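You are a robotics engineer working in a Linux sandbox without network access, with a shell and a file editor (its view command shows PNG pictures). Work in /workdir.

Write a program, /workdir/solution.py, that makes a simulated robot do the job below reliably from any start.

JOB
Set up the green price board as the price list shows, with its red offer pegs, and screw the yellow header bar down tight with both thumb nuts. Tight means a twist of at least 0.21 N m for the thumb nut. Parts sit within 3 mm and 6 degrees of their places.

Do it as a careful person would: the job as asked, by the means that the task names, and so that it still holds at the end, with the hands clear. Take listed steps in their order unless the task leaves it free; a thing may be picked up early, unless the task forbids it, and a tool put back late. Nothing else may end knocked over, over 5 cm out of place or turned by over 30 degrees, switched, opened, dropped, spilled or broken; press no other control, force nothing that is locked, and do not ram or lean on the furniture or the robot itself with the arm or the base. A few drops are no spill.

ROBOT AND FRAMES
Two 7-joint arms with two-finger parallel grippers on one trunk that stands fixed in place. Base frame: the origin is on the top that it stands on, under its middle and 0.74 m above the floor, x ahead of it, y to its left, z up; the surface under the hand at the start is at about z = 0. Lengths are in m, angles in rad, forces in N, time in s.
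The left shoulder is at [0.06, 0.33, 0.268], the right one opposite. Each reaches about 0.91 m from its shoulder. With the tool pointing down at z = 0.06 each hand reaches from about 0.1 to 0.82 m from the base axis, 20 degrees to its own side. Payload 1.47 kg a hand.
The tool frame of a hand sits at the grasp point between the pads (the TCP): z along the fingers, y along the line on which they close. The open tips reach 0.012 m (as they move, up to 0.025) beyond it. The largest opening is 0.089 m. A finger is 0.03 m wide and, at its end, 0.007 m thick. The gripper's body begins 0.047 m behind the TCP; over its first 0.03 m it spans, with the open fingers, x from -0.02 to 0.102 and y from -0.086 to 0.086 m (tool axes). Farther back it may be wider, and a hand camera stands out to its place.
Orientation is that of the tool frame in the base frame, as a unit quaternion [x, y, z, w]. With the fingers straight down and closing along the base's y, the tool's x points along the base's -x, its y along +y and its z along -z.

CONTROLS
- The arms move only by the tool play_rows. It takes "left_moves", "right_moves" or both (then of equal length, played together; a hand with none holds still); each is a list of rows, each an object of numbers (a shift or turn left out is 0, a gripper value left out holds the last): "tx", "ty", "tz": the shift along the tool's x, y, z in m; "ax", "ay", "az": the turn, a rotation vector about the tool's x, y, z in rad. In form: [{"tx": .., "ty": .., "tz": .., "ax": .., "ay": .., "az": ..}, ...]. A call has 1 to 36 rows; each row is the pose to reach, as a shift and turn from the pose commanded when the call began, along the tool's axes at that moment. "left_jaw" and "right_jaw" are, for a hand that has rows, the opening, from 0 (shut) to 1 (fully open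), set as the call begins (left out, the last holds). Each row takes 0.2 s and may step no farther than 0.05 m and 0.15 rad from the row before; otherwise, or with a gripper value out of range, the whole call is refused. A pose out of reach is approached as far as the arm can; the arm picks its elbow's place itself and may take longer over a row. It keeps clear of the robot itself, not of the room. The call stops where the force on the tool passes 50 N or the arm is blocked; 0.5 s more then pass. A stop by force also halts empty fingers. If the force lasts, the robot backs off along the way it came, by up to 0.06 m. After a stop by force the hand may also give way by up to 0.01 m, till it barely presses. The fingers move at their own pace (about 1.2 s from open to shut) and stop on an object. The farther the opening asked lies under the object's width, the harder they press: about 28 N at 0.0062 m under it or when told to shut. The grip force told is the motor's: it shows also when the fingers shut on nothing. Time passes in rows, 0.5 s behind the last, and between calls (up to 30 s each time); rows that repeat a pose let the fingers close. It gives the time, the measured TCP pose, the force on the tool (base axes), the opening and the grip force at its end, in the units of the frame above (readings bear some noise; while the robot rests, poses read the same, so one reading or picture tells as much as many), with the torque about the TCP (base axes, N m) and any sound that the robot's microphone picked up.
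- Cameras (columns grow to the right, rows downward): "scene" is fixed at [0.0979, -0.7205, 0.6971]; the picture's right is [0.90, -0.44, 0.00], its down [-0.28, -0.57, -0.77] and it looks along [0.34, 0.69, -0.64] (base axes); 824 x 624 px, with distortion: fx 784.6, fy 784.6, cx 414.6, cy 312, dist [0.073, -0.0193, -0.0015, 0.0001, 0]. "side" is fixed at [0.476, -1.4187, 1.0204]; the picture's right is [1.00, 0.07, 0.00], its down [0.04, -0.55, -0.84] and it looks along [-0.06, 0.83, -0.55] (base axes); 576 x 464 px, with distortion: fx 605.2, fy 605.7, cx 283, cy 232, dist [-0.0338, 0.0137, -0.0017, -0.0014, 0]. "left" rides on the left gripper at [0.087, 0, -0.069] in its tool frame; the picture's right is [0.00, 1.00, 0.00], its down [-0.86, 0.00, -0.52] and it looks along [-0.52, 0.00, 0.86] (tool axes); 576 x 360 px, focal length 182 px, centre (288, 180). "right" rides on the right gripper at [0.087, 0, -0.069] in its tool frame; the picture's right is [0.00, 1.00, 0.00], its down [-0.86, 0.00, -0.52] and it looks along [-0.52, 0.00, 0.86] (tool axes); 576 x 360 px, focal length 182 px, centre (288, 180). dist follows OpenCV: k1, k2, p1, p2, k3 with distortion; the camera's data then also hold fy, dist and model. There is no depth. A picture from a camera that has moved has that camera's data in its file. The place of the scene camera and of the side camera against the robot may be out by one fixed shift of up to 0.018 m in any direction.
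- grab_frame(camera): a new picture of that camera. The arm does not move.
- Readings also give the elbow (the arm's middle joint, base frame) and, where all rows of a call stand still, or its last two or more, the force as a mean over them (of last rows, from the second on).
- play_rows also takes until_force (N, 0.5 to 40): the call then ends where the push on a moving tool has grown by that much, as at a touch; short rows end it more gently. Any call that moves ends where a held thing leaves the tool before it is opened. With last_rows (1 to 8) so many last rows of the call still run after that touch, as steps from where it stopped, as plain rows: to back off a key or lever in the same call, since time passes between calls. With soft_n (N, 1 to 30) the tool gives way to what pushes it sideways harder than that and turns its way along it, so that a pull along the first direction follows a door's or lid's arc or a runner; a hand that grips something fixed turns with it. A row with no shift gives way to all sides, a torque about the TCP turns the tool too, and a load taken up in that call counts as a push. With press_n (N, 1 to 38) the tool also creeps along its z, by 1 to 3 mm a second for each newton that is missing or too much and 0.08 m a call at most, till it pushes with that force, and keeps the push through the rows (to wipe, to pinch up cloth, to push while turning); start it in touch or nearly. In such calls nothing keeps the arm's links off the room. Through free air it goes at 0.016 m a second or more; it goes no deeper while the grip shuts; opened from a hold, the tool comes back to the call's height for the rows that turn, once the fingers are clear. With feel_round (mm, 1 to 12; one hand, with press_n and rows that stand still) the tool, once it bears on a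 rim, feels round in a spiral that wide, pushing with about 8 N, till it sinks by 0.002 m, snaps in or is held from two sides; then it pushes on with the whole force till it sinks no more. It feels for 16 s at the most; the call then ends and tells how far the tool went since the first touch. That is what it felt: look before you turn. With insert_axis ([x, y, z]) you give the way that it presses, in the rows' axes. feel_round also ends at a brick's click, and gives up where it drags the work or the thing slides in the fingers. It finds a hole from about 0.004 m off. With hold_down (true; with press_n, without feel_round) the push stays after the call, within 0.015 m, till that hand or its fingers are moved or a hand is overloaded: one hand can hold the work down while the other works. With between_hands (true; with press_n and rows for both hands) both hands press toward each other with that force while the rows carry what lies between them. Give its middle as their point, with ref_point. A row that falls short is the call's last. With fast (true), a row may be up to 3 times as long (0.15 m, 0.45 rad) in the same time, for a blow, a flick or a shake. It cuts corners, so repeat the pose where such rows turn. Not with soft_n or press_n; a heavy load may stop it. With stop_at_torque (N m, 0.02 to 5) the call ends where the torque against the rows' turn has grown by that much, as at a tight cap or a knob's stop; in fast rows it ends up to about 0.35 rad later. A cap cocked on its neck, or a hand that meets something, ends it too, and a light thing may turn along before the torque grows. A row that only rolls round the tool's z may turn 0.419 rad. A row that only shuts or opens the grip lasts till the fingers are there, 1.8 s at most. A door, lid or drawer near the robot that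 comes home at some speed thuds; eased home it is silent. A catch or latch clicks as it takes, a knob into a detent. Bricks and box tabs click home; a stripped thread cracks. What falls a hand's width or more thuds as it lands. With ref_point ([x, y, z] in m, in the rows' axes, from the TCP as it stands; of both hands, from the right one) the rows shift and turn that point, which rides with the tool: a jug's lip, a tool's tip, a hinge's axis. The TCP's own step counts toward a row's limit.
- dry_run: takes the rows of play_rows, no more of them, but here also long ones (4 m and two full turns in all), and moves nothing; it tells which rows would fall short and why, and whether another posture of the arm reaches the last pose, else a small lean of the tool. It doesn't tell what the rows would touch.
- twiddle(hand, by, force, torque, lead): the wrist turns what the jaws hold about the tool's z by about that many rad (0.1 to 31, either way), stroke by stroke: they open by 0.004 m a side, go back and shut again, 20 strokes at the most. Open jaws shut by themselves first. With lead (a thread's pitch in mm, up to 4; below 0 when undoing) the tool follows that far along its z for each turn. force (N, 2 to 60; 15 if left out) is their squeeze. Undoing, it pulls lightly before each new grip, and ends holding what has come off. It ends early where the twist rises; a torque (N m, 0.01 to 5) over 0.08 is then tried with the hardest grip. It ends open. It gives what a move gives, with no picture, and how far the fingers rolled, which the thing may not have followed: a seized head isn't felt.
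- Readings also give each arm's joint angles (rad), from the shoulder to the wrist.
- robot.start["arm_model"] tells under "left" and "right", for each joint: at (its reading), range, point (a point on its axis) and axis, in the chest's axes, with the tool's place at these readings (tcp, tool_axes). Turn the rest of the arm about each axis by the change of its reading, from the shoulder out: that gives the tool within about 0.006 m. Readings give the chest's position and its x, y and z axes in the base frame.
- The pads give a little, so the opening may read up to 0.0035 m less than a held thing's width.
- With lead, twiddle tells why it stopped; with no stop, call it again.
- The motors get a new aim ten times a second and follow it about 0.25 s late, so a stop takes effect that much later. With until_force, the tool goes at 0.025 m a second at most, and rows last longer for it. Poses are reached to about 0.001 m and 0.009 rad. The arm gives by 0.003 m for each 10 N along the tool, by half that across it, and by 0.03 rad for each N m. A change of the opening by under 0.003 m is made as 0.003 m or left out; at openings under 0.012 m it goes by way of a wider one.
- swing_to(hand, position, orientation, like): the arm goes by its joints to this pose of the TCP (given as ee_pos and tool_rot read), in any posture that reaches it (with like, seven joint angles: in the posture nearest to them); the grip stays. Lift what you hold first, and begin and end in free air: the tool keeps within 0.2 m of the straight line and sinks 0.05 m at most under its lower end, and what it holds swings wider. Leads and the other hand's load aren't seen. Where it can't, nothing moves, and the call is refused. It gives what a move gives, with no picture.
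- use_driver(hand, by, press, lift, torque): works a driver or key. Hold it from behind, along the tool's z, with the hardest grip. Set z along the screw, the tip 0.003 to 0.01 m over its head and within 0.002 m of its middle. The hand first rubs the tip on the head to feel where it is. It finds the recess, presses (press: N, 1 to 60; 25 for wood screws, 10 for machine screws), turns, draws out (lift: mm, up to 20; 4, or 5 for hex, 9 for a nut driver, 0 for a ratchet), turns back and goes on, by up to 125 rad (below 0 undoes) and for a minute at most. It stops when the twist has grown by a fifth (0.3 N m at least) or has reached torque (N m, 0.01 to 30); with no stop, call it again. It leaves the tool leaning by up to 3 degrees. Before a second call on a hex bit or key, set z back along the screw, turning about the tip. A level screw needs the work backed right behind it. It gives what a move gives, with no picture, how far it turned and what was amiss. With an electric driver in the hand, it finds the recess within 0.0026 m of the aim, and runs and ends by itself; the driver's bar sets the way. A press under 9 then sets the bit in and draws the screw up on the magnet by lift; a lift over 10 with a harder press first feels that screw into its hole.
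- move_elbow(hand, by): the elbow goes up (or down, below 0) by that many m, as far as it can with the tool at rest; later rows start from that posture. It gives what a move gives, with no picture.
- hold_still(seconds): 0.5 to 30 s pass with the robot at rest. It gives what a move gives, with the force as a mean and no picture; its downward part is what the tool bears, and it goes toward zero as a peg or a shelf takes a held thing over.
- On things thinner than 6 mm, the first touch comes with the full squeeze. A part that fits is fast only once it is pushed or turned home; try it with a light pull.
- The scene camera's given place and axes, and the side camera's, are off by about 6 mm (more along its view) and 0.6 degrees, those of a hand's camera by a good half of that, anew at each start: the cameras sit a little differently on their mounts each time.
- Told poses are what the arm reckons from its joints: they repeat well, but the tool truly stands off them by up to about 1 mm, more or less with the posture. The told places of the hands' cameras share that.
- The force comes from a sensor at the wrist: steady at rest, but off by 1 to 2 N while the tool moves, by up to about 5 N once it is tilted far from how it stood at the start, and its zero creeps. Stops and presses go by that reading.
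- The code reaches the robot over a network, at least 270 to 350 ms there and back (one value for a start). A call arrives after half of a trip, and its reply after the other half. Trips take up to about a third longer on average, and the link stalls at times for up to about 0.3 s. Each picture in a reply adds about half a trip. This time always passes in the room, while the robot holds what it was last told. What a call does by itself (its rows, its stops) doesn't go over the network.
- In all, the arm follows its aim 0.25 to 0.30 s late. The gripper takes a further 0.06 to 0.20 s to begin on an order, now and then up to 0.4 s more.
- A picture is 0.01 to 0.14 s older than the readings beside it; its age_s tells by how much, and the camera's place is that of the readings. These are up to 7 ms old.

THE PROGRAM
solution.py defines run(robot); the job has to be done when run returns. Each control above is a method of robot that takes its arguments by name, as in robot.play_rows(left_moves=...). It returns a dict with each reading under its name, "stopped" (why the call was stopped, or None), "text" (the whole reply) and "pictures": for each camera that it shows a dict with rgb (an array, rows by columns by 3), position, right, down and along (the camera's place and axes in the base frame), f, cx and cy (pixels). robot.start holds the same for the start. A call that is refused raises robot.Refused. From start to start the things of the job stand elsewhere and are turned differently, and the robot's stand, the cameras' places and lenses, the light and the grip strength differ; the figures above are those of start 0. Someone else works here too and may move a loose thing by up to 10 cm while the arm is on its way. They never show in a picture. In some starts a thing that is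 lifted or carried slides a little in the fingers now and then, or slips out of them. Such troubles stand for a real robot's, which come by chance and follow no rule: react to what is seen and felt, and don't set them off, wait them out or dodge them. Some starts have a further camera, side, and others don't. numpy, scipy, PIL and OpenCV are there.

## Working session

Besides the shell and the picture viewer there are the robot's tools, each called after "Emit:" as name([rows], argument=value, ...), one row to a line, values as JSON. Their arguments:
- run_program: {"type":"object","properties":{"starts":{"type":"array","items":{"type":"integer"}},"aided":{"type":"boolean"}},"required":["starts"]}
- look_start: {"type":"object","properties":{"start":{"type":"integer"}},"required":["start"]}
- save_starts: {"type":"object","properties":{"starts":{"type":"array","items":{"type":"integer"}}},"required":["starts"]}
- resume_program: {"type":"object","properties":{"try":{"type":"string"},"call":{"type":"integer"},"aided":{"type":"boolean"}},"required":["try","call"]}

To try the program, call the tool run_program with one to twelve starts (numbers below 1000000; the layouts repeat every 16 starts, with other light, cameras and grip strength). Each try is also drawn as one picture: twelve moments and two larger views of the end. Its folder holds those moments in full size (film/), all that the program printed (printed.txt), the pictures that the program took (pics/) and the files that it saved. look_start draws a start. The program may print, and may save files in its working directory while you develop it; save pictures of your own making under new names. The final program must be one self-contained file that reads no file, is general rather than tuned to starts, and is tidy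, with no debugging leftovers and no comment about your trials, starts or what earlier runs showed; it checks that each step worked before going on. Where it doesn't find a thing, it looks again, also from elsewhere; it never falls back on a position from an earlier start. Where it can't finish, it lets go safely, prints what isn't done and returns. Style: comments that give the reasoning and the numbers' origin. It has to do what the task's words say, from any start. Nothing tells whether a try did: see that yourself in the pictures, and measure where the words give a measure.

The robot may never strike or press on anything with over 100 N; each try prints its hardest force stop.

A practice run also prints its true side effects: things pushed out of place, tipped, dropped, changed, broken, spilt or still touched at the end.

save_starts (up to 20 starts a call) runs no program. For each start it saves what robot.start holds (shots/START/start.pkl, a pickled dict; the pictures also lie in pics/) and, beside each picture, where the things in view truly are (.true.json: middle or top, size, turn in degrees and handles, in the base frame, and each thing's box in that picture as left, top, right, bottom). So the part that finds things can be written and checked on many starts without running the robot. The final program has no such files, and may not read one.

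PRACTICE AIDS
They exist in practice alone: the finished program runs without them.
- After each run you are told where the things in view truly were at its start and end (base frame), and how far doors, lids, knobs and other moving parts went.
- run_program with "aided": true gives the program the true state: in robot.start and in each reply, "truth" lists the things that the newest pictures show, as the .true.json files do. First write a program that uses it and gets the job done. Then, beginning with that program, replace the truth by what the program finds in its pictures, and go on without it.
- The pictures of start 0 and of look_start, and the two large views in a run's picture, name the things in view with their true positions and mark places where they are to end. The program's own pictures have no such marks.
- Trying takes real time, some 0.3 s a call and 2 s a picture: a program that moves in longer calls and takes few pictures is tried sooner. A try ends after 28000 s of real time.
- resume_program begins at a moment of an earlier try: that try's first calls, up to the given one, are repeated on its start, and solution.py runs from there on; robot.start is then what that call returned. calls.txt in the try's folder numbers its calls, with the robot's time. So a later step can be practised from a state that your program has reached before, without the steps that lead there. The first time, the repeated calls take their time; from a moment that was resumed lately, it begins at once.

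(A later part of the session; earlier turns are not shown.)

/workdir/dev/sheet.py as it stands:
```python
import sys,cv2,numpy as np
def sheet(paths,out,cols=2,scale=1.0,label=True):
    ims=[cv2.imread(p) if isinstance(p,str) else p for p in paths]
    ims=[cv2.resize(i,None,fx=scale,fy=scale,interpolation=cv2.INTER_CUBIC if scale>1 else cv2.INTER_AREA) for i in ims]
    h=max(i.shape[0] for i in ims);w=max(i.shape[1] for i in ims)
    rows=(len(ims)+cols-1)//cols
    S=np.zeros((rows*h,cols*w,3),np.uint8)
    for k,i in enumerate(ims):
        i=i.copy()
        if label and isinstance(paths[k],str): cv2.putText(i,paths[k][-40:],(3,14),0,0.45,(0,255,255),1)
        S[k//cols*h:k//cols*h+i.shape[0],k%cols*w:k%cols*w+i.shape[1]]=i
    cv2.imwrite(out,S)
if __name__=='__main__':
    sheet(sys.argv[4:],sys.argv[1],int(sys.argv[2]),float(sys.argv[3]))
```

```bash
cd /workdir; cat src/70_hands.py
```

```text
# --------------------------------------------------------------------------------------
# Grips
# --------------------------------------------------------------------------------------

# pose is the tool's in the part's frame.
Grip = namedtuple("Grip", "pose width")

HOVER = 0.065  # lifts a held part's foot 2 cm above the studs and all that is on the board
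SPARE = 0.010  # the fingers come down this much wider than a part, and let go by as much
TIPS = frame((0, 0, -tip_reach(0.025)))


def placing_grips(shape):
    """Upright grips that fit between the rows, the fingertips 3 mm above the board at the end."""
    tips = {PEG: 9.5, NUT: 5.0, BAR: 3.2}.get(shape, 10.2) * MM
    yaws = (0, np.pi) if shape in LETTERING else np.arange(12) * np.pi / 6
    return [Grip(tool_pose(0, 0, tips, yaw) @ TIPS, shape.size[1]) for yaw in yaws]


def shifting_grips(thing, rest):
    """Grips, leaning ones too, that suit both the way a part lies and the way it is to rest."""
    shape, ups = thing.shape, np.array([thing.pose[2, :3], rest[2, :3]])
    middle, upward = shape.points.mean(0), unit(ups.sum(0))
    floors = (shape.points @ ups.T).min(0)
    steps = 4 if shape in LETTERING else 12
    for yaw, tilt in itertools.product(np.arange(steps) * 2 * np.pi / steps, np.arange(24) * np.pi / 12):
        pose = frame(middle) @ tool_pose(0, 0, 0, yaw, tilt) @ TIPS
        width = np.abs(pose[:2, 1]) @ shape.size[:2] if shape in LETTERING else shape.size[0]
        slants = ups @ pose[:3, :3]
        if width < 0.06 and (np.abs(slants[:, 1]) < (0.45, 0.05)).all() and slants[:, 2].max() < -0.4:
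            # The fingertips reach up to 3 mm past the middle, and the whole hand stays off the table.
            lowest = (place(pose, hand_points(width)) @ ups.T).min(0) - floors
            rise = max(-3 * MM, *((2.5 * MM - lowest) / (ups @ upward)))
            if rise < 6 * MM:
                yield Grip(frame(rise * upward) @ pose, width)


def clear_of(pose):
    """The pose from which the tool comes to a grasp: back along the fingers, and HOVER higher."""
    back = pose @ frame((0, 0, -0.04))
    return lifted(back, pose[2, 3] + HOVER - back[2, 3])


# --------------------------------------------------------------------------------------
# Looking, picking up, putting in and screwing down
# --------------------------------------------------------------------------------------

class Hands:
    """The two arms at work in the room, one at a time."""

    def __init__(self, robot):
        self.arms = [Arm(robot, "left"), Arm(robot, "right")]
        self.room = Room(self.arms)
        self.active = None

    def use(self, arm):
        if self.active not in (arm, None):
            self.park(self.active)
        self.active = arm

    def park(self, arm):
        """High up beside its own shoulder, where it is out of the other arm's way."""
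        if not any(self.go(arm, tool_pose(x, arm.sign * 0.5, 0.35, -arm.sign * np.pi / 4)) for x in (0.23, 0.28)):
            raise Trouble(f"the {arm.side} arm found no way out")
        arm.resting, self.active = arm.joints(), None

    def go(self, arm, goal, opening=None):
        """Travel through free air. False if there is no way; Trouble if the arm was stopped."""
        routes = self.room.clear_routes(arm, goal, max(opening or 0, arm.read("opening")))
        poses = next(filter(arm.can_follow, itertools.islice(routes, 5)), None)
        if poses is None:
            log("  no route", arm.side, xyz(arm.aim), xyz(goal))  #DBG
            return False
        if not arm.follow(poses, opening=opening):
            raise Trouble(f"the {arm.side} arm did not get through: {arm.reading['stopped']}")
        if arm.raise_elbow():
            arm.move(goal)
        return True

    def look(self, arm):
        view = arm.look()
        keep(self, arm, view)  #DBG
        return view

    def look_from(self, arm, poses):
        """A picture from the first of the poses that is in the clear; or None."""
        for pose in poses:
            room, crowding = self.room.judge(arm, pose[None], FULL_OPENING)
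            if room > 0.008 and crowding == 0:
                self.use(arm)
                if self.go(arm, pose, FULL_OPENING):
                    return self.look(arm)

    def look_round(self, arm, point):
        """Pictures of a point from up to six sides, about 30 degrees off the vertical."""
        views = []
        for k, bearing in enumerate(np.arange(6) * np.pi / 3):
            x, y, _ = point + 0.09 * np.array([np.cos(bearing), np.sin(bearing), 0])
            views.append(self.look_from(arm, [tool_pose(x, y, z, bearing + turn) for z in ((0.13, 0.17)[k % 2], 0.22)
                                              for turn in (np.pi / 2, -np.pi / 2, np.pi)]))
        return list(filter(None, views))

    def refit_board(self, arm, view):
        """The board slides under a few newtons, so it is measured anew before each use."""
        room = self.room
        blockers = room.blockers() + [thing.box() for thing in room.loose]
        if arm.held is not None:
            blockers.append(Box(view.tool @ arm.held.box().pose, arm.held.box().half))
        masks = [view.open_pixels(blockers)]
        found = fit([view], masks, BOARD, room.board, ON_TABLE, (3, 2, 1.2))
        if found.support < 0.6:
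            found = fit([view], masks, BOARD, room.board, ON_TABLE, (20, 12, 8, 5, 3, 2, 1.2))
        log("  board", xyz(inv(room.board) @ found.pose), "%.2f" % found.support, found.count)  #DBG
        if found.support < 0.6 or found.count < 25:
            raise BoardLost("the board is not where it was")
        room.board = found.pose
        # With its posture, the arm's reckoning of the camera is out by up to 1 mm and 0.006 rad.
        # The board is level, so where it seems not to be, the camera is put right.
        seeming = fit([view], masks, BOARD, room.board, (MM,) * 3 + (0.005,) * 3, (2, 1.2)).pose
        view.seat(inv(view.tool) @ room.board @ inv(seeming) @ view.camera)

    def look_closely(self, arm, thing):
        """The part as a picture from right above shows it; None if it is no longer there."""
        self.room.note(self.look(arm))
        same = [new for new in self.room.loose if new.label == thing.label and new is not thing
                and gap(new.pose, thing.pose)[0] < 0.008 and gap(new.pose, thing.pose)[1] < 0.2]
        log("  close look", [(t.label, xyz(t.pose), "%.2f" % t.score) for t in same])  #DBG
        self.room.loose = [each for each in self.room.loose if each is not thing]
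        return same[0] if same else None

    def pick(self, arm, thing, grip):
        """Close the fingers on a part that has just been seen, and lift it."""
        grasp, opening = thing.pose @ grip.pose, grip.width + SPARE
        way = line(clear_of(grasp), grasp)
        if self.room.judge(arm, way, opening, ignore=thing)[0] < 0 or not arm.can_follow(way):
            raise Trouble(f"the fingers do not fit round the {thing.label}")
        arm.move(way[0])
        width = arm.move(grasp, until_force=8) and arm.set_opening(0)
        log("  grip", width, xyz(inv(grasp) @ arm.measured()))  #DBG
        # The pads give by up to 3.5 mm.
        if not -3.5 * MM < width - grip.width < 2 * MM:
            thing.seen_from = 1.0
            raise Trouble(f"the fingers did not close on the {thing.label}")
        self.room.loose.remove(thing)
        # The pads centre the part between them and square it up, but leave the rest as it was.
        held = inv(grip.pose)
        held[[0, 2], 3] = (inv(arm.measured()) @ thing.pose)[[0, 2], 3]
        arm.held, arm.least_opening = Thing(thing.label, thing.shape, held), width - 6 * MM
        arm.move(clear_of(grasp))

    def measure_hold(self, arm, view):
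        """Find the part between the pads, where it may have slid or swung."""
        held, before = arm.held, view.tool @ arm.held.pose
        # The camera looks between the fingers, so they hide nothing of what they hold.
        masks, axes = [view.open_pixels()], np.abs(held.pose[:3, :3])
        view.paint(masks[0], hull_of(Thing(None, held.shape, before).box(), 10 * MM))
        about = view.tool @ inv(TIPS)
        slid = max((fit([view], masks, held.shape, about @ frame((x, 0, z), (0, swing, 0)) @ inv(about) @ before,
                        np.r_[(0.01, 0.001, 0.01) @ axes, (0.003, 0.2, 0.01) @ axes], (4, 3, 2, 1.2))
                    for x, z, swing in box_corners((-0.005, 0, 0.005), (0, 0.005, 0.01), (-0.15, 0, 0.15))),
                   key=lambda each: each.support)
        # Judged by its size alone, a part shows 1.3 % farther from the camera than it is.
        slid.pose[:3, 3] += 0.013 * (view.eye - slid.pose[:3, 3])
        found = fit([view], masks, held.shape, before, ON_TABLE if held.shape in LETTERING else ROUND_ON_TABLE, (3, 2, 1.2))
        log("  in hand", (inv(view.tool) @ found.pose - held.pose)[:3, 3] * 1000, "%.2f" % found.support, "free", (inv(view.tool) @ slid.pose - held.pose)[:3, 3] * 1000, turn_of(slid.pose @ inv(before)) @ view.tool[:3, :3] * 57.3, "%.2f" % slid.support)  #DBG
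        if slid.support > found.support + 0.1 and (abs(slid.pose[2, 3] - before[2, 3]) > 1.5 * MM or slid.pose[:3, 2] @ before[:3, 2] < np.cos(0.045)):
            log("  SLID")  #DBG
            found = slid
        if found.support < 0.5:
            raise Trouble(f"the {held.label} is not in the hand as it should be")
        held.pose = inv(view.tool) @ found.pose

    def hover(self, arm, spot, grip):
        """Bring the held part above a spot on the board; returns the tool's pose that puts it there."""
        goal = self.room.board @ spot @ grip.pose
        if not self.go(arm, lifted(goal, HOVER + 0.005 - spot[2, 3])):
            raise Trouble(f"no way to the place of the {arm.held.label}")
        view = self.look(arm)
        self.refit_board(arm, view)
        self.measure_hold(arm, view)
        # Seen aslant, the pockets' rims show 0.6 mm nearer to the camera than the parts feel them.
        return self.room.board @ spot @ inv(arm.held.pose) @ frame((-0.6 * MM, 0, 0))

    def insert(self, arm, slot, spot, grip):
        """Put the held part into its slot, and feel that it is all the way down."""
        rim = slot.entry - spot[2, 3]
        for _ in range(4):
            goal = self.hover(arm, spot, grip)
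            above = lifted(goal, rim + 6 * MM)
            arm.follow(np.vstack([line(arm.aim, above), line(above, lifted(goal, -2 * MM), 3 * MM)]), until_force=4)
            arm.stay(5, press_n=6)
            log("  press", xyz(inv(goal) @ arm.measured()), np.array(arm.read("force")) @ goal[:3, :3])  #DBG
            for feel in (2, 3, None):
                if arm.measured()[2, 3] - goal[2, 3] < slot.slack:
                    return
                if feel:
                    arm.stay(2, press_n=8, feel_round=feel)
                    log("  feel", xyz(inv(goal) @ arm.measured()), np.array(arm.read("force")) @ goal[:3, :3])  #DBG
            arm.move(lifted(arm.aim, goal[2, 3] + rim + 0.02 - arm.aim[2, 3]))
        raise Trouble(f"the {slot.label} does not go into its place")

    def let_go(self, arm):
        arm.held = None
        arm.set_opening(arm.read("opening") + SPARE)
        arm.move(clear_of(arm.aim))

    def set_down(self, arm, pose):
        """Stand the held part on the table."""
        held, goal = arm.held, pose @ inv(arm.held.pose)
        if not self.go(arm, clear_of(goal)):
            raise Trouble(f"no way to put the {held.label} down")
        above = lifted(goal, 0.012)
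        arm.follow(np.vstack([line(arm.aim, above), line(above, lifted(goal, -2 * MM), 3 * MM)]), until_force=4)
        log("  set down", xyz(inv(goal) @ arm.measured()))  #DBG
        if arm.measured()[2, 3] - goal[2, 3] > 8 * MM:
            raise Trouble(f"something is in the way under the {held.label}")
        self.room.loose.append(Thing(held.label, held.shape, pose, seen_from=1.0))
        self.let_go(arm)

    def stroke_range(self, arm):
        """How far the tool can roll from where it is, back (below 0) and forth."""
        ends = []
        for way in (-0.15, 0.15):
            poses = np.array([arm.aim @ flat(0, 0, 0, way * k) for k in range(1, 22)])
            count = next((k for k, pose in enumerate(poses)
                          if self.room.judge(arm, pose[None], NUT.size[0] + SPARE)[0] < 0
                          or abs(arm.joints()[6] + arm.roll_sense() * way * (k + 1)) > 2.8), len(poses))
            while count and not arm.can_follow(poses[:count]):
                count = max(0, count - 3)
            ends.append(way * count)
        return ends

    def screw_down(self, arm):
        """Turn the nut that is in the fingers down its stud, stroke by stroke, and tighten it."""
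        arm.held, home = None, arm.aim
        back, forth = self.stroke_range(arm)
        log("  strokes", back, forth)  #DBG
        if forth - back < 1.5:
            raise Trouble("there is no room to turn the nut")
        sunk, turned = home[2, 3], 0.0

        def regrip():
            arm.set_opening(NUT.size[0] + 8 * MM)
            arm.roll(-((yaw_of(home) - yaw_of(arm.aim) - back + 0.3) % (2 * np.pi) - 0.3))
            arm.move(tool_pose(*home[:2, 3], max(sunk - turned * PITCH / (2 * np.pi), NUT_SEAT + 0.030), yaw_of(arm.aim)))
            if abs(arm.set_opening(0) - NUT.size[0]) > 4 * MM:
                raise Trouble("the nut is not on its stud")

        while turned < 12 * 2 * np.pi:
            regrip()
            # The nut seats after about six turns; a stop comes 0.25 s late, so the last ones are slow.
            step = 0.4 if turned < 4.4 * 2 * np.pi else 0.1
            free = arm.roll(forth - back, step, press_n=2, stop_at_torque=0.12)
            turned += (yaw_of(home) - yaw_of(arm.aim) - back + 0.3) % (2 * np.pi) - 0.3
            log("  stroke %.2f turns" % (turned / 6.283), xyz(arm.measured()), arm.read("ft_torque"), arm.read("opening"))  #DBG
            if not free:
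                for torque in (0.35, 0.28):
                    regrip()
                    slack = arm.read("ft_torque")[2]
                    free = arm.roll(1.1, 0.03, stop_at_torque=torque)
                    log("  tighten", torque, free, "%.2f" % (arm.read("ft_torque")[2] - slack), xyz(arm.measured()))  #DBG
                    if not free:
                        return
        raise Trouble("the nut does not come tight")
```

```bash
cd /workdir; cat src/80_job.py; cat dev/build.py dev/tail.py dev/lib.py; ls exp dev
```

```text
# --------------------------------------------------------------------------------------
# The job
# --------------------------------------------------------------------------------------

# A place to fill: spot is the part's pose in the board's frame, entry the height at which its
# foot meets the rim or the stud's tip, slack how far above the spot it may come to rest.
Slot = namedtuple("Slot", "label shape spot entry slack")

# With a slot, target is the part's pose on the board; without, a place on the table to regrip it.
Plan = namedtuple("Plan", "cost arm thing grip slot target")


def slots_for(wanted):
    """The list's four steps, in their order."""
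    blocks, pegs = [], []
    for label, x, y in wanted:
        shape = PEG if label == "peg" else NUMBER if label.isdigit() else NAME
        slot = Slot(label, shape, flat(x * MM, y * MM, POCKET_FLOOR), BOARD_TOP, 2 * MM)
        (pegs if shape is PEG else blocks).append(slot)
    bar = Slot("bar", BAR, flat(0, STUDS[0][1] * MM, BOARD_TOP), STUD_TOP, 2 * MM)
    # A nut slides 7.5 mm down its stud before the thread takes.
    nuts = [Slot("nut", NUT, flat(x * MM, y * MM, STUD_TOP - 7.5 * MM), STUD_TOP, 3 * MM) for x, y in STUDS]
    return [blocks, pegs, [bar], nuts]


class Job(Hands):
    def __init__(self, robot):
        super().__init__(robot)
        self.steps = None
        self.searched = []  # where the camera has been
        self.focus = None   # where a missing part was last seen
        self.failures = []  # arms and tool poses that did not work out

    # ---- Getting to know the table

    def get_ready(self):
        """Rise above all things, unwind the wrists and clear the view."""
        for arm in self.arms:
            x, y, _ = arm.aim[:3, 3]
            unwind = 0.7 * arm.roll_sense() * np.sign(arm.joints()[6])
            arm.move(tool_pose(x - 0.03, y, 0.35, yaw_of(arm.aim) + unwind))
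            arm.raise_elbow()
            self.park(arm)

    def overview(self, x):
        """Pictures from above the height of the price list, looking to both sides."""
        views = {}
        for arm in self.arms:
            poses = [tool_pose(x, arm.sign * y, 0.31, arm.sign * yaw)
                     for y, yaw in ((0.28, -np.pi / 2), (0, -np.pi / 2), (0.25, np.pi / 2))]
            views[arm] = list(filter(None, (self.look_from(arm, [pose]) for pose in poses)))
        return views

    def calibrate(self, arm):
        """Find how the camera sits on its mount, from pictures taken all round the board.

        Opposite headings tell the camera's shift from the board's place, and standpoints
        18 cm apart tell its turn from the board's.
        """
        views = self.look_round(arm, self.room.board[:3, 3])
        found = fit_board(views, self.room.board, [sheet_box(self.room.sheet)], (0.004,) * 6)
        log("calibrate", arm.side, len(views), xyz(found.pose), "%.2f" % found.support, found.correction[:3, 3] * 1000, turn_of(found.correction) * 1000)  #DBG
        if len(views) < 3 or found.support < 0.75:
            raise BoardLost("the board could not be measured")
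        self.room.board = found.pose
        arm.mount = arm.mount @ found.correction
        return views

    def survey(self, x):
        """Find the board and the price list, calibrate both cameras, and read the list."""
        room, views = self.room, self.overview(x)
        high = sum(views.values(), [])
        board = find_board(high)
        sheet = None if board is None else find_sheet(high, board)
        if sheet is None:
            raise Trouble("the board or the price list was not found")
        room.board, room.sheet = board, sheet
        for view in high:
            room.carve(view)
        for arm in self.arms[::-1]:
            views[arm] += self.calibrate(arm)
            for view in views[arm]:
                view.seat(arm.mount)
        views = sum(views.values(), [])
        room.sheet = fit_sheet(views, find_sheet(high, room.board))
        for view in views:
            room.note(view)
            self.searched.append(view.eye)
        wanted = read_list(views, room.sheet)
        log("list", wanted and [w[0] for w in wanted], xyz(room.sheet), sorted(t.label for t in room.loose))  #DBG
        if wanted is None:
            raise Trouble("the price list could not be read")
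        self.steps, self.focus = slots_for(wanted), room.board[:3, 3]

    def search(self):
        """Look from one more place, near the focus but away from the earlier ones. False if none is left."""
        places = box_corners(np.arange(0.16, 0.7, 0.08), np.arange(-0.56, 0.6, 0.08), [0.2])
        fresh = length(places[:, None, :2] - np.reshape(self.searched + [(9, 9, 9)], (-1, 3))[:, :2]).min(1)
        merit = np.minimum(fresh, 0.16) - 0.25 * length(places - self.focus)
        for index in np.argsort(-merit):
            if fresh[index] > 0.1:
                spot = places[index]
                self.searched.append(spot)
                arm = min(self.arms, key=lambda each: length(each.base - spot[:2]) - 0.15 * (each is self.active))
                home = np.arctan2(*(self.room.board[:2, 3] - spot[:2])[::-1])
                view = self.look_from(arm, [tool_pose(*spot, home + turn) for turn in (np.pi, 1.6, -1.6, 0)])
                if view is not None:
                    self.room.note(view)
                    log("search", arm.side, spot * 1000, sorted(t.label for t in self.room.loose))  #DBG
                    return True
        return False

    # ---- Choosing who takes what, and how

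    def price(self, arm, pose, grip, ignore=None):
        """What speaks against working at a pose: infinite if it is not to be done."""
        room, crowding = self.room.judge(arm, np.array([clear_of(pose), pose]), grip.width + SPARE, ignore=ignore)
        if room < 0:
            return np.inf
        failures = sum(arm is other and gap(pose, failed) < (0.01, 0) and gap(pose, failed)[1] < 0.2
                       for other, failed in self.failures)
        return (30 * crowding + 0.004 / (0.002 + room) + 0.3 * abs(arm.inverse(pose[None])[0][0, 6])
                + 3 * (1 + pose[2, 2]) + (0, 4, np.inf)[min(failures, 2)])

    def placing_plans(self, thing, slot):
        """Ways to take a part that stands upright straight to its slot."""
        turns = [0.0] if slot.shape in LETTERING else np.arange(12) * np.pi / 6
        for arm in self.arms:
            takes = [(self.price(arm, thing.pose @ grip.pose, grip, thing), grip) for grip in placing_grips(slot.shape)]
            for cost, grip in sorted(takes, key=lambda each: each[0])[:2]:
                for spot in (slot.spot @ flat(0, 0, 0, turn) for turn in turns if cost < np.inf):
                    yield Plan(cost + self.price(arm, self.room.board @ spot @ grip.pose, grip), arm, thing, grip, slot, spot)

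    def shifting_plans(self, thing):
        """Ways to move a part to a free place, upright or at least more so than it lies."""
        spots = list(itertools.islice(self.room.free_spots(), 3))
        for rest, arm in itertools.product(rests(thing.shape), self.arms):
            if rest[2, 2] > min(0.9, thing.pose[2, 2] + 0.3):
                takes = [(self.price(arm, thing.pose @ grip.pose, grip, thing), grip) for grip in shifting_grips(thing, rest)]
                for cost, grip in sorted(takes, key=lambda each: each[0])[:4]:
                    for (rank, spot), turn in itertools.product(enumerate(spots), np.arange(8) * np.pi / 4):
                        target = flat(*spot, turn) @ rest
                        if cost < np.inf:
                            yield Plan(cost + self.price(arm, target @ grip.pose, grip) + rank + 20 * (1 - rest[2, 2]),
                                       arm, thing, grip, None, target)

    def choose(self, slots):
        pairs = [(thing, slot) for slot in slots for thing in self.room.loose if thing.label == slot.label]
        for plans in ((self.placing_plans(thing, slot) for thing, slot in pairs if thing.pose[2, 2] > 0.99),
                      (self.shifting_plans(thing) for thing, _ in pairs)):
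            plans = [plan for plan in itertools.chain(*plans) if plan.cost < np.inf]
            if plans:
                return min(plans, key=lambda plan: plan.cost + (plan.arm is not self.active))

    # ---- The steps

    def in_place(self, view, thing):
        pose, mask = self.room.board @ thing.pose, view.open_pixels([sheet_box(self.room.sheet)])
        if thing.shape in LETTERING:
            lettering = LETTERING[thing.shape]
            score, label, shift = lettering.compare(view, mask, pose @ lettering.face, 3)
            log("  in place", thing.label, label, "%.2f" % score, shift * 1000)  #DBG
            return label == thing.label and score > lettering.least - 0.08 and length(shift) < 2 * MM
        found = examine(view, mask, thing.shape, pose)
        log("  in place", thing.label, found and (xyz(inv(pose) @ found.pose), "%.2f" % found.score))  #DBG
        return found is not None and gap(found.pose, pose)[0] < 2 * MM

    def take(self, plan):
        """Pick the plan's part up; False if a close look shows that it has been moved."""
        arm, grasp = plan.arm, plan.thing.pose @ plan.grip.pose
        self.use(arm)
        self.failures.append((arm, grasp))
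        if not self.go(arm, clear_of(grasp), plan.grip.width + SPARE):
            raise Trouble(f"no way to the {plan.thing.label}")
        thing = self.look_closely(arm, plan.thing)
        if thing is None:
            self.searched, self.focus = [], grasp[:3, 3]
        else:
            self.pick(arm, thing, plan.grip)
        self.failures.pop()
        return thing is not None

    def carry_out(self, plan, slots):
        arm, slot = plan.arm, plan.slot
        log("plan", plan.thing.label, arm.side, xyz(plan.thing.pose), "grip", xyz(plan.grip.pose), "%.2f" % plan.grip.pose[2, 2], "to", xyz(plan.target), "%.1f" % plan.cost, "t", arm.reading["clock"], "" if slot else "SHIFT")  #DBG
        if not self.take(plan):
            return
        self.failures.append((arm, (self.room.board if slot else np.eye(4)) @ plan.target @ plan.grip.pose))
        if slot is None:
            self.set_down(arm, plan.target)
        else:
            self.insert(arm, slot, plan.target, plan.grip)
            thing = Thing(slot.label, slot.shape, slot.spot)
            if slot.shape is NUT:
                self.screw_down(arm)
                thing.pose = lifted(slot.spot, NUT_SEAT - slot.spot[2, 3])
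            self.let_go(arm)
            self.room.mounted.append(thing)
            slots[:] = [each for each in slots if each is not slot]
            view = self.look(arm)
            self.refit_board(arm, view)
            if not self.in_place(view, thing):
                log("  NOT IN PLACE")  #DBG
        self.failures.pop()

    def recover(self, trouble):
        """Get the hand empty and into free air."""
        arm = self.active
        log("TROUBLE", type(trouble).__name__, trouble, xyz(arm.measured()))  #DBG
        if isinstance(trouble, Slipped):
            arm.held = None
            self.searched, self.focus = [], arm.aim[:3, 3]
        if arm.held is None and arm.aim[2, 3] < 0.09:
            arm.set_opening(max(arm.read("opening") + 0.006, 0.036))
        arm.move(lifted(arm.aim, max(0.0, 0.11 - arm.aim[2, 3])))
        self.look(arm)  #DBG
        if arm.held is not None:
            self.set_down(arm, flat(*next(self.room.free_spots()), yaw_of(arm.aim @ arm.held.pose)))

    def fill(self, slots):
        troubles = 0
        while slots:
            try:
                plan = self.choose(slots)
                if plan is not None:
                    self.carry_out(plan, slots)
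                elif not self.search():
                    break
            except Trouble as trouble:
                troubles += 1
                self.recover(trouble)
                if troubles > 5:
                    raise
        if slots:
            raise Trouble("a part was not found or could not be taken")

    def do(self):
        self.get_ready()
        self.survey(0.36)
        for slots in self.steps:
            self.fill(slots)
        self.use(None)


def run(robot):
    Job(robot).do()
import glob,sys
s=''.join(open(f).read() for f in sorted(glob.glob('/workdir/src/*.py')))
if 'final' in sys.argv: s=''.join(l for l in s.splitlines(True) if '#DBG' not in l)
else:
    for a in sys.argv[1:]: s+='\n\n'+open(a).read()
    s+=open('/workdir/dev/tail.py').read()
open('/workdir/solution.py','w').write(s); compile(s,'solution.py','exec'); print(len(s.splitlines()),'lines')


import pickle as _pickle, time as _time, traceback as _tb
np.set_printoptions(suppress=True, linewidth=200, precision=1)
DEBUG = None
_LOG = open('log.txt', 'w'); _PICS = []
def log(*a): print(*a, file=_LOG, flush=True)
def xyz(T): return str(np.r_[T[:3, 3] * 1000, np.degrees(yaw_of(T))].round(1).tolist())
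def keep(job, arm, view):
    _PICS.append(dict(cam=arm.side, tool=view.tool, opening=view.opening, mount=arm.mount, board=job.room.board, sheet=job.room.sheet,
                      held=arm.held and (arm.held.label, arm.held.pose), tag='', mounted=[(t.label, t.pose) for t in job.room.mounted], loose=[(t.label, t.pose) for t in job.room.loose], rgb=view.rgb.astype(np.uint8), f=view.focal, cx=view.centre[0]+.5, cy=view.centre[1]+.5))
    _LOG.write('#%d' % (len(_PICS) - 1))
_run = run
class _Over(BaseException): pass
class _Guard:
    """Dev only: a hard budget of real time, and optional injected slips."""
    def __init__(s, robot): s._r, s._t = robot, _time.time()
    def __getattr__(s, n):
        f = getattr(s._r, n)
        if n in ('play_rows', 'grab_frame', 'dry_run'):
            if _time.time() - s._t > globals().get('BUDGET', 2100): raise _Over('budget')
            if n == 'play_rows' and 'inject' in globals(): return lambda **k: inject(s._r, k)
        return f
def run(robot):
    t = _time.time()
    try: _run(_Guard(robot))
    except _Over: log('OVER BUDGET'); print('OVER BUDGET')
    except Exception: log(_tb.format_exc()); print('EXC', _tb.format_exc()[-300:])
    finally:
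        log('real %.0f cpu %.0f' % (_time.time() - t, _time.process_time())); _pickle.dump(_PICS, open('pics.pkl', 'wb'))
import sys,glob,pickle,time,json; sys.path.insert(0,'/workdir/dev')
from sheet import sheet as contact
DEBUG=False
def log(*a): print(*a)
def keep(*a): pass
exec(compile(''.join(open(f).read() for f in sorted(glob.glob('/workdir/src/[0-8]*.py'))),'sol','exec'))
np.set_printoptions(suppress=True,linewidth=200,precision=2)
def load(run):
    P=pickle.load(open(f'/workdir/runs/{run}/pics.pkl','rb')); vs=[]; T={}
    for p in P:
        if p['cam'] not in('left','right'): continue
        if 'tool' not in p:
            r=p['read'];h=p['cam']; p['tool']=frame(r[h+'_ee_pos'],Rotation.from_quat(r[h+'_tool_rot']).as_rotvec()); p['opening']=r[h+'_opening']
        v=View(p,p['tool'],p['opening'],inv(p['tool'])@from_axes(p['position'],[p['right'],p['down'],p['along']])); v.correct=lambda C,v=v,m=inv(v.tool)@v.camera:v.seat(m@C); v.side=p['cam']; v.tag=p['tag']; vs.append(v)
        for t in p.get('truth') or []: T[(t['name'],tuple(t['centre']))]=t
    return vs,list(T.values())
def xyz(T): return np.r_[T[:3,3]*1000,np.degrees(yaw_of(T))]
def draw(v,items=(),scale=2,crop=None,mask=False):
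    im=cv2.cvtColor(np.clip(v.rgb,0,255).astype(np.uint8),cv2.COLOR_RGB2BGR)
    if mask: im[cv2.morphologyEx(v.hand,cv2.MORPH_GRADIENT,np.ones((2,2),np.uint8))>0]=(0,255,0)
    im=cv2.resize(im,None,fx=scale,fy=scale,interpolation=cv2.INTER_CUBIC)
    for sh,T,*lab in items:
        P=place(T,sh.points[sh.showing(place(inv(T),v.eye))]); uv=((v.project(P)+.5)*scale-.5)
        for u in uv: cv2.circle(im,tuple((u*16).astype(int)),12,(255,0,255),-1,cv2.LINE_AA,4)
        if lab: cv2.putText(im,lab[0],tuple(uv.min(0).astype(int)),0,0.5,(0,255,255),1)
    if crop is not None:
        c=((v.project(crop[0])+.5)*scale).astype(int); r=crop[1]; im=cv2.copyMakeBorder(im,r,r,r,r,0)[max(c[1],0):c[1]+2*r,max(c[0],0):c[0]+2*r]
    return im
def setup(run,verbose=False):
    import os
    vs,T=load(run); hi=[v for v in vs if v.tag=='high']; t=time.time(); cf=f'/workdir/runs/{run}/setup.pkl'
    if os.path.exists(cf) and not verbose:
        C,sh,B=pickle.load(open(cf,'rb'))
        for v in vs: v.correct(C[v.side])
        return vs,T,sh,B
    B=find_board(hi); t1=time.time(); sh=find_sheet(hi,B); t2=time.time(); C={}
    if verbose: print(run,'sheet',xyz(sh),'board',xyz(B),[(t['centre'],t['yaw']) for t in T if 'board' in t['name']],'%.1f %.1f'%(t1-t,t2-t1))
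    for h in('left','right'):
        f=fit_board([v for v in vs if v.side==h and v.tag in('board','side')],B,[sheet_box(sh)],(0.002,)*3+(0.002,)*3); C[h]=f.correction
        for v in vs:
            if v.side==h: v.correct(f.correction)
        if verbose: print('  ',h,xyz(f.pose),'%.2f'%f.support,f.count,f.correction[:3,3]*1000,turn_of(f.correction)*1000)
    g=fit(hi,[v.open_pixels() for v in hi],SHEET,sh,(.01,.01,.01,.02,.05,.05),(4,4,3,2,1.2))
    if verbose: print('   sheet',xyz(g.pose),np.degrees(np.arccos(g.pose[2,2])),'%.2f'%g.support,g.count,'%.1f'%(time.time()-t2))
    pickle.dump((C,g.pose,f.pose),open(cf,'wb'))
    return vs,T,g.pose,f.pose
RUNS=['017_start0','017_start1','017_start3','017_start10']
def truth(start):
    T={}
    for f in glob.glob(f'/workdir/shots/{start%16}/**/*.true.json',recursive=True):
        J=json.load(open(f)); J=J if isinstance(J,list) else J.get('things',J)
        for t in J: T[(t['name'],tuple(t['centre']))]=t
    return list(T.values())
def scatter(x,y,c,xr,yr,title='',size=(340,300)):
    im=np.full((size[1],size[0],3),255,np.uint8); f=lambda a,b:(int(30+(a-xr[0])/(xr[1]-xr[0])*(size[0]-40)),int(size[1]-20-(b-yr[0])/(yr[1]-yr[0])*(size[1]-35)))
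    for a in np.linspace(*xr,6): cv2.line(im,f(a,yr[0]),f(a,yr[1]),(220,)*3); cv2.putText(im,'%.2g'%a,(f(a,yr[0])[0]-8,size[1]-5),0,.35,0)
    for b in np.linspace(*yr,6): cv2.line(im,f(xr[0],b),f(xr[1],b),(220,)*3); cv2.putText(im,'%.2g'%b,(2,f(xr[0],b)[1]+3),0,.35,0)
    for a,b,k in zip(x,y,c): cv2.circle(im,f(a,b),2,{'g':(0,160,0),'r':(0,0,255),'b':(255,80,0)}[k],-1)
    cv2.putText(im,title,(40,11),0,.45,0); return im
def shape_of(l): return {'peg':PEG,'nut':NUT,'bar':BAR}.get(l) or (NUMBER if l.isdigit() else NAME)
_C={}
def pic(run,k):
    if run not in _C: _C[run]=pickle.load(open(glob.glob(f'/workdir/runs/{run}*/pics.pkl')[0],'rb'))
    if k is None: return len(_C[run])
    p=_C[run][k]; v=View(p,p['tool'],p['opening'],p['mount'] if 'mount' in p else inv(p['tool'])@from_axes(p['position'],[p['right'],p['down'],p['along']])@p['correction']); v.p=p; return v
class FakeRobot:
    Refused=RuntimeError
    def __init__(s,start): s.start=pickle.load(open(f'/workdir/shots/{start%16}/start.pkl','rb'))
def set_joints(arm,q):
    T=arm.forward(np.array([q]))[0][0]; arm.reading=dict(arm.reading); arm.aim=T
    arm.reading.update({arm.side+'_joint angles':list(q),arm.side+'_ee_pos':T[:3,3],arm.side+'_tool_rot':Rotation.from_matrix(T[:3,:3]).as_quat()})
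def offline(run,k):
    J=Job(FakeRobot(int(glob.glob(f'/workdir/runs/{run}*')[0].split('start')[1]))); R=J.room; p=pic(run,k).p
    R.board,R.sheet=p['board'],p['sheet']; last={}
    for i in range(k+1): last[pic(run,i).p['cam']]=pic(run,i).p.get('mount')
    for i in range(k+1):
        v=pic(run,i)
        if last[v.p['cam']] is not None: v.seat(last[v.p['cam']])
        R.carve(v)
    R.loose=[Thing(l,shape_of(l),T,2,.2) for l,T in p['loose']]; R.mounted=[Thing(l,shape_of(l),T) for l,T in p['mounted']]
    for a in J.arms: set_joints(a,a.inverse(tool_pose(0.23,a.sign*0.5,0.35,-a.sign*np.pi/4)[None])[0][0]); a.resting=a.joints()
    return J
dev:
art.py
art.txt
build.py
drops.py
explib.py
explib2.py
faces.pkl
faces.py
fall_all.sh
geo.py
head.py
kin.py
lib.py
m2.py
m3.py
m4.py
m5.py
m_board.py
m_parts.py
meas.py
sheet.py
showpics.py
t_det.py
t_det2.py
t_dims.py
t_fall.py
t_fg.py
t_hold.py
t_hue.py
t_list.py
t_phys.py
t_zoom.py
tail.py
v.py
z.py

exp:
drops.py
gather.py
settle.py
window.py
```

```bash
cd /workdir; ls runs | tail -30; cat exp/gather.py; cat dev/v.py dev/z.py; for d in runs/025_*; do echo $d; grep -c . $d/log.txt; grep -E "TROUBLE|real|Error|OVER" $d/log.txt | cut -c1-220 | head -8; done
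```

```text
012_start8
013_start8
014_start8
015_start8
016_start8
017_start0
017_start1
017_start10
017_start3
018_start8
019_start8
020_start8
021_start8
022_start8
023_start5
023_start8
024_start21
024_start40
025_start16
025_start18
025_start21
025_start23
026_start17
026_start18
026_start19
026_start20
026_start22
026_start25
026_start26
026_start27

class Job2(Job):
    def recover(self, trouble):
        arm = self.active
        if isinstance(trouble, Slipped):
            lost = arm.held; log("SLIP", lost.label, xyz(arm.measured()), arm.reading["clock"], arm.reading["text"][:400]); arm.held = None
            x, y, _ = arm.aim[:3, 3]
            arm.move(lifted(arm.aim, max(0.0, 0.13 - arm.aim[2, 3])), opening=FULL_OPENING)
            self.room.note(self.look(arm))
            for b in np.arange(4) * np.pi / 2:
                v = self.look_from(arm, [tool_pose(x - 0.01 * np.cos(b), y - 0.01 * np.sin(b), z, b) for z in (0.12, 0.16)])
                if v: self.room.note(v)
            log(sorted(t.label for t in self.room.loose))
            if sum(t.label == lost.label for t in self.room.loose) < sum(s.label == lost.label for s in self.now):
                self.now.pop([s.label for s in self.now].index(lost.label)); log("skipped")
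        else:
            super().recover(trouble)
    def fill(self, slots):
        self.now = slots
        troubles = 0; trouble = None
        while slots and troubles < 7:
            try:
                if trouble: t, trouble = trouble, None; self.recover(t)
                plan = self.choose(slots)
                if plan is not None:
                    self.carry_out(plan, slots)
                elif not self.search():
                    break
            except Trouble as t:
                troubles += 1; trouble = t
        log("left", [s.label for s in slots])
def run(robot):
    Job2(robot).do()
import sys; sys.path.insert(0,"/workdir/dev")
from lib import *
run=sys.argv[1]; ims=[]; o=[a for a in sys.argv[2:] if a[0].isalpha()]
for k in [int(a) for a in sys.argv[2:] if not a[0].isalpha()]:
    v=pic(run,k); p=v.p; it=[]
    if 'raw' not in o:
        if p['held']: it.append((shape_of(p['held'][0]),v.tool@p['held'][1]))
        if p['board'] is not None: it.append((BOARD,p['board']))
        it+=[(shape_of(l),T,l) for l,T in p['loose']]
    im=draw(v,it,3 if 'zoom' in o else 1 if 'small' in o else 1.5,mask='mask' in o)
    if 'zoom' in o: im=im[300:840,560:1170]
    im=np.ascontiguousarray(im); cv2.putText(im,str(k),(4,16),0,.6,(0,255,255),2); ims.append(im)
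contact(ims,'/workdir/view/a.png',min(len(ims),3 if 'zoom' in o or 'small' in o else 2))
import sys; sys.path.insert(0,"/workdir/dev")
from lib import *
# zoom on held part / last mounted part: z.py RUN k...
run=sys.argv[1]; ims=[]
for k in map(int,sys.argv[2:]):
    v=pic(run,k); p=v.p
    if p['held']: l,T=p['held'][0],v.tool@p['held'][1]
    else: l,T=p['mounted'][-1][0],p['board']@p['mounted'][-1][1]
    sh=shape_of(l); c=place(T,UP*sh.size[2]/2)
    for it in ([],[(sh,T)]):
        im=np.ascontiguousarray(draw(v,it,5,crop=(c,170))); cv2.putText(im,str(k),(4,16),0,.6,(0,255,255),2); ims.append(im)
contact(ims,'/workdir/view/a.png',4)
runs/025_start16
5287
TROUBLE Trouble the fingers do not fit round the 1 [380.5, 243.9, 100.1, -82.1]
runs/025_start18
17
real 143 cpu 40
runs/025_start21
236
TROUBLE BoardLost the board is not where it was [365.0, 66.0, 105.6, 91.1]
TROUBLE Trouble the 2 is not in the hand as it should be [418.5, -14.6, 105.3, 90.6]
TROUBLE BoardLost the board is not where it was [483.6, 5.5, 97.7, -89.4]
TROUBLE BoardLost the board is not where it was [483.6, 5.7, 97.2, 91.0]
TROUBLE BoardLost the board is not where it was [483.3, 5.7, 98.2, -89.0]
TROUBLE BoardLost the board is not where it was [483.5, 5.2, 98.1, 91.0]
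TROUBLE BoardLost the board is not where it was [482.9, 5.7, 97.9, -89.0]
TROUBLE BoardLost the board is not where it was [483.1, 4.9, 97.7, 91.1]
runs/025_start23
249
TROUBLE Trouble the left arm did not get through: None [361.8, -27.2, 99.2, 94.6]
TROUBLE Trouble the right arm did not get through: None [361.8, -29.8, 99.5, -84.9]
TROUBLE Trouble the right arm did not get through: None [362.0, -29.8, 98.3, 94.5]
TROUBLE Trouble the left arm did not get through: None [362.4, -28.2, 98.8, -85.2]
TROUBLE Trouble the left arm did not get through: None [362.5, -26.9, 98.1, 95.1]
real 1178 cpu 127
```

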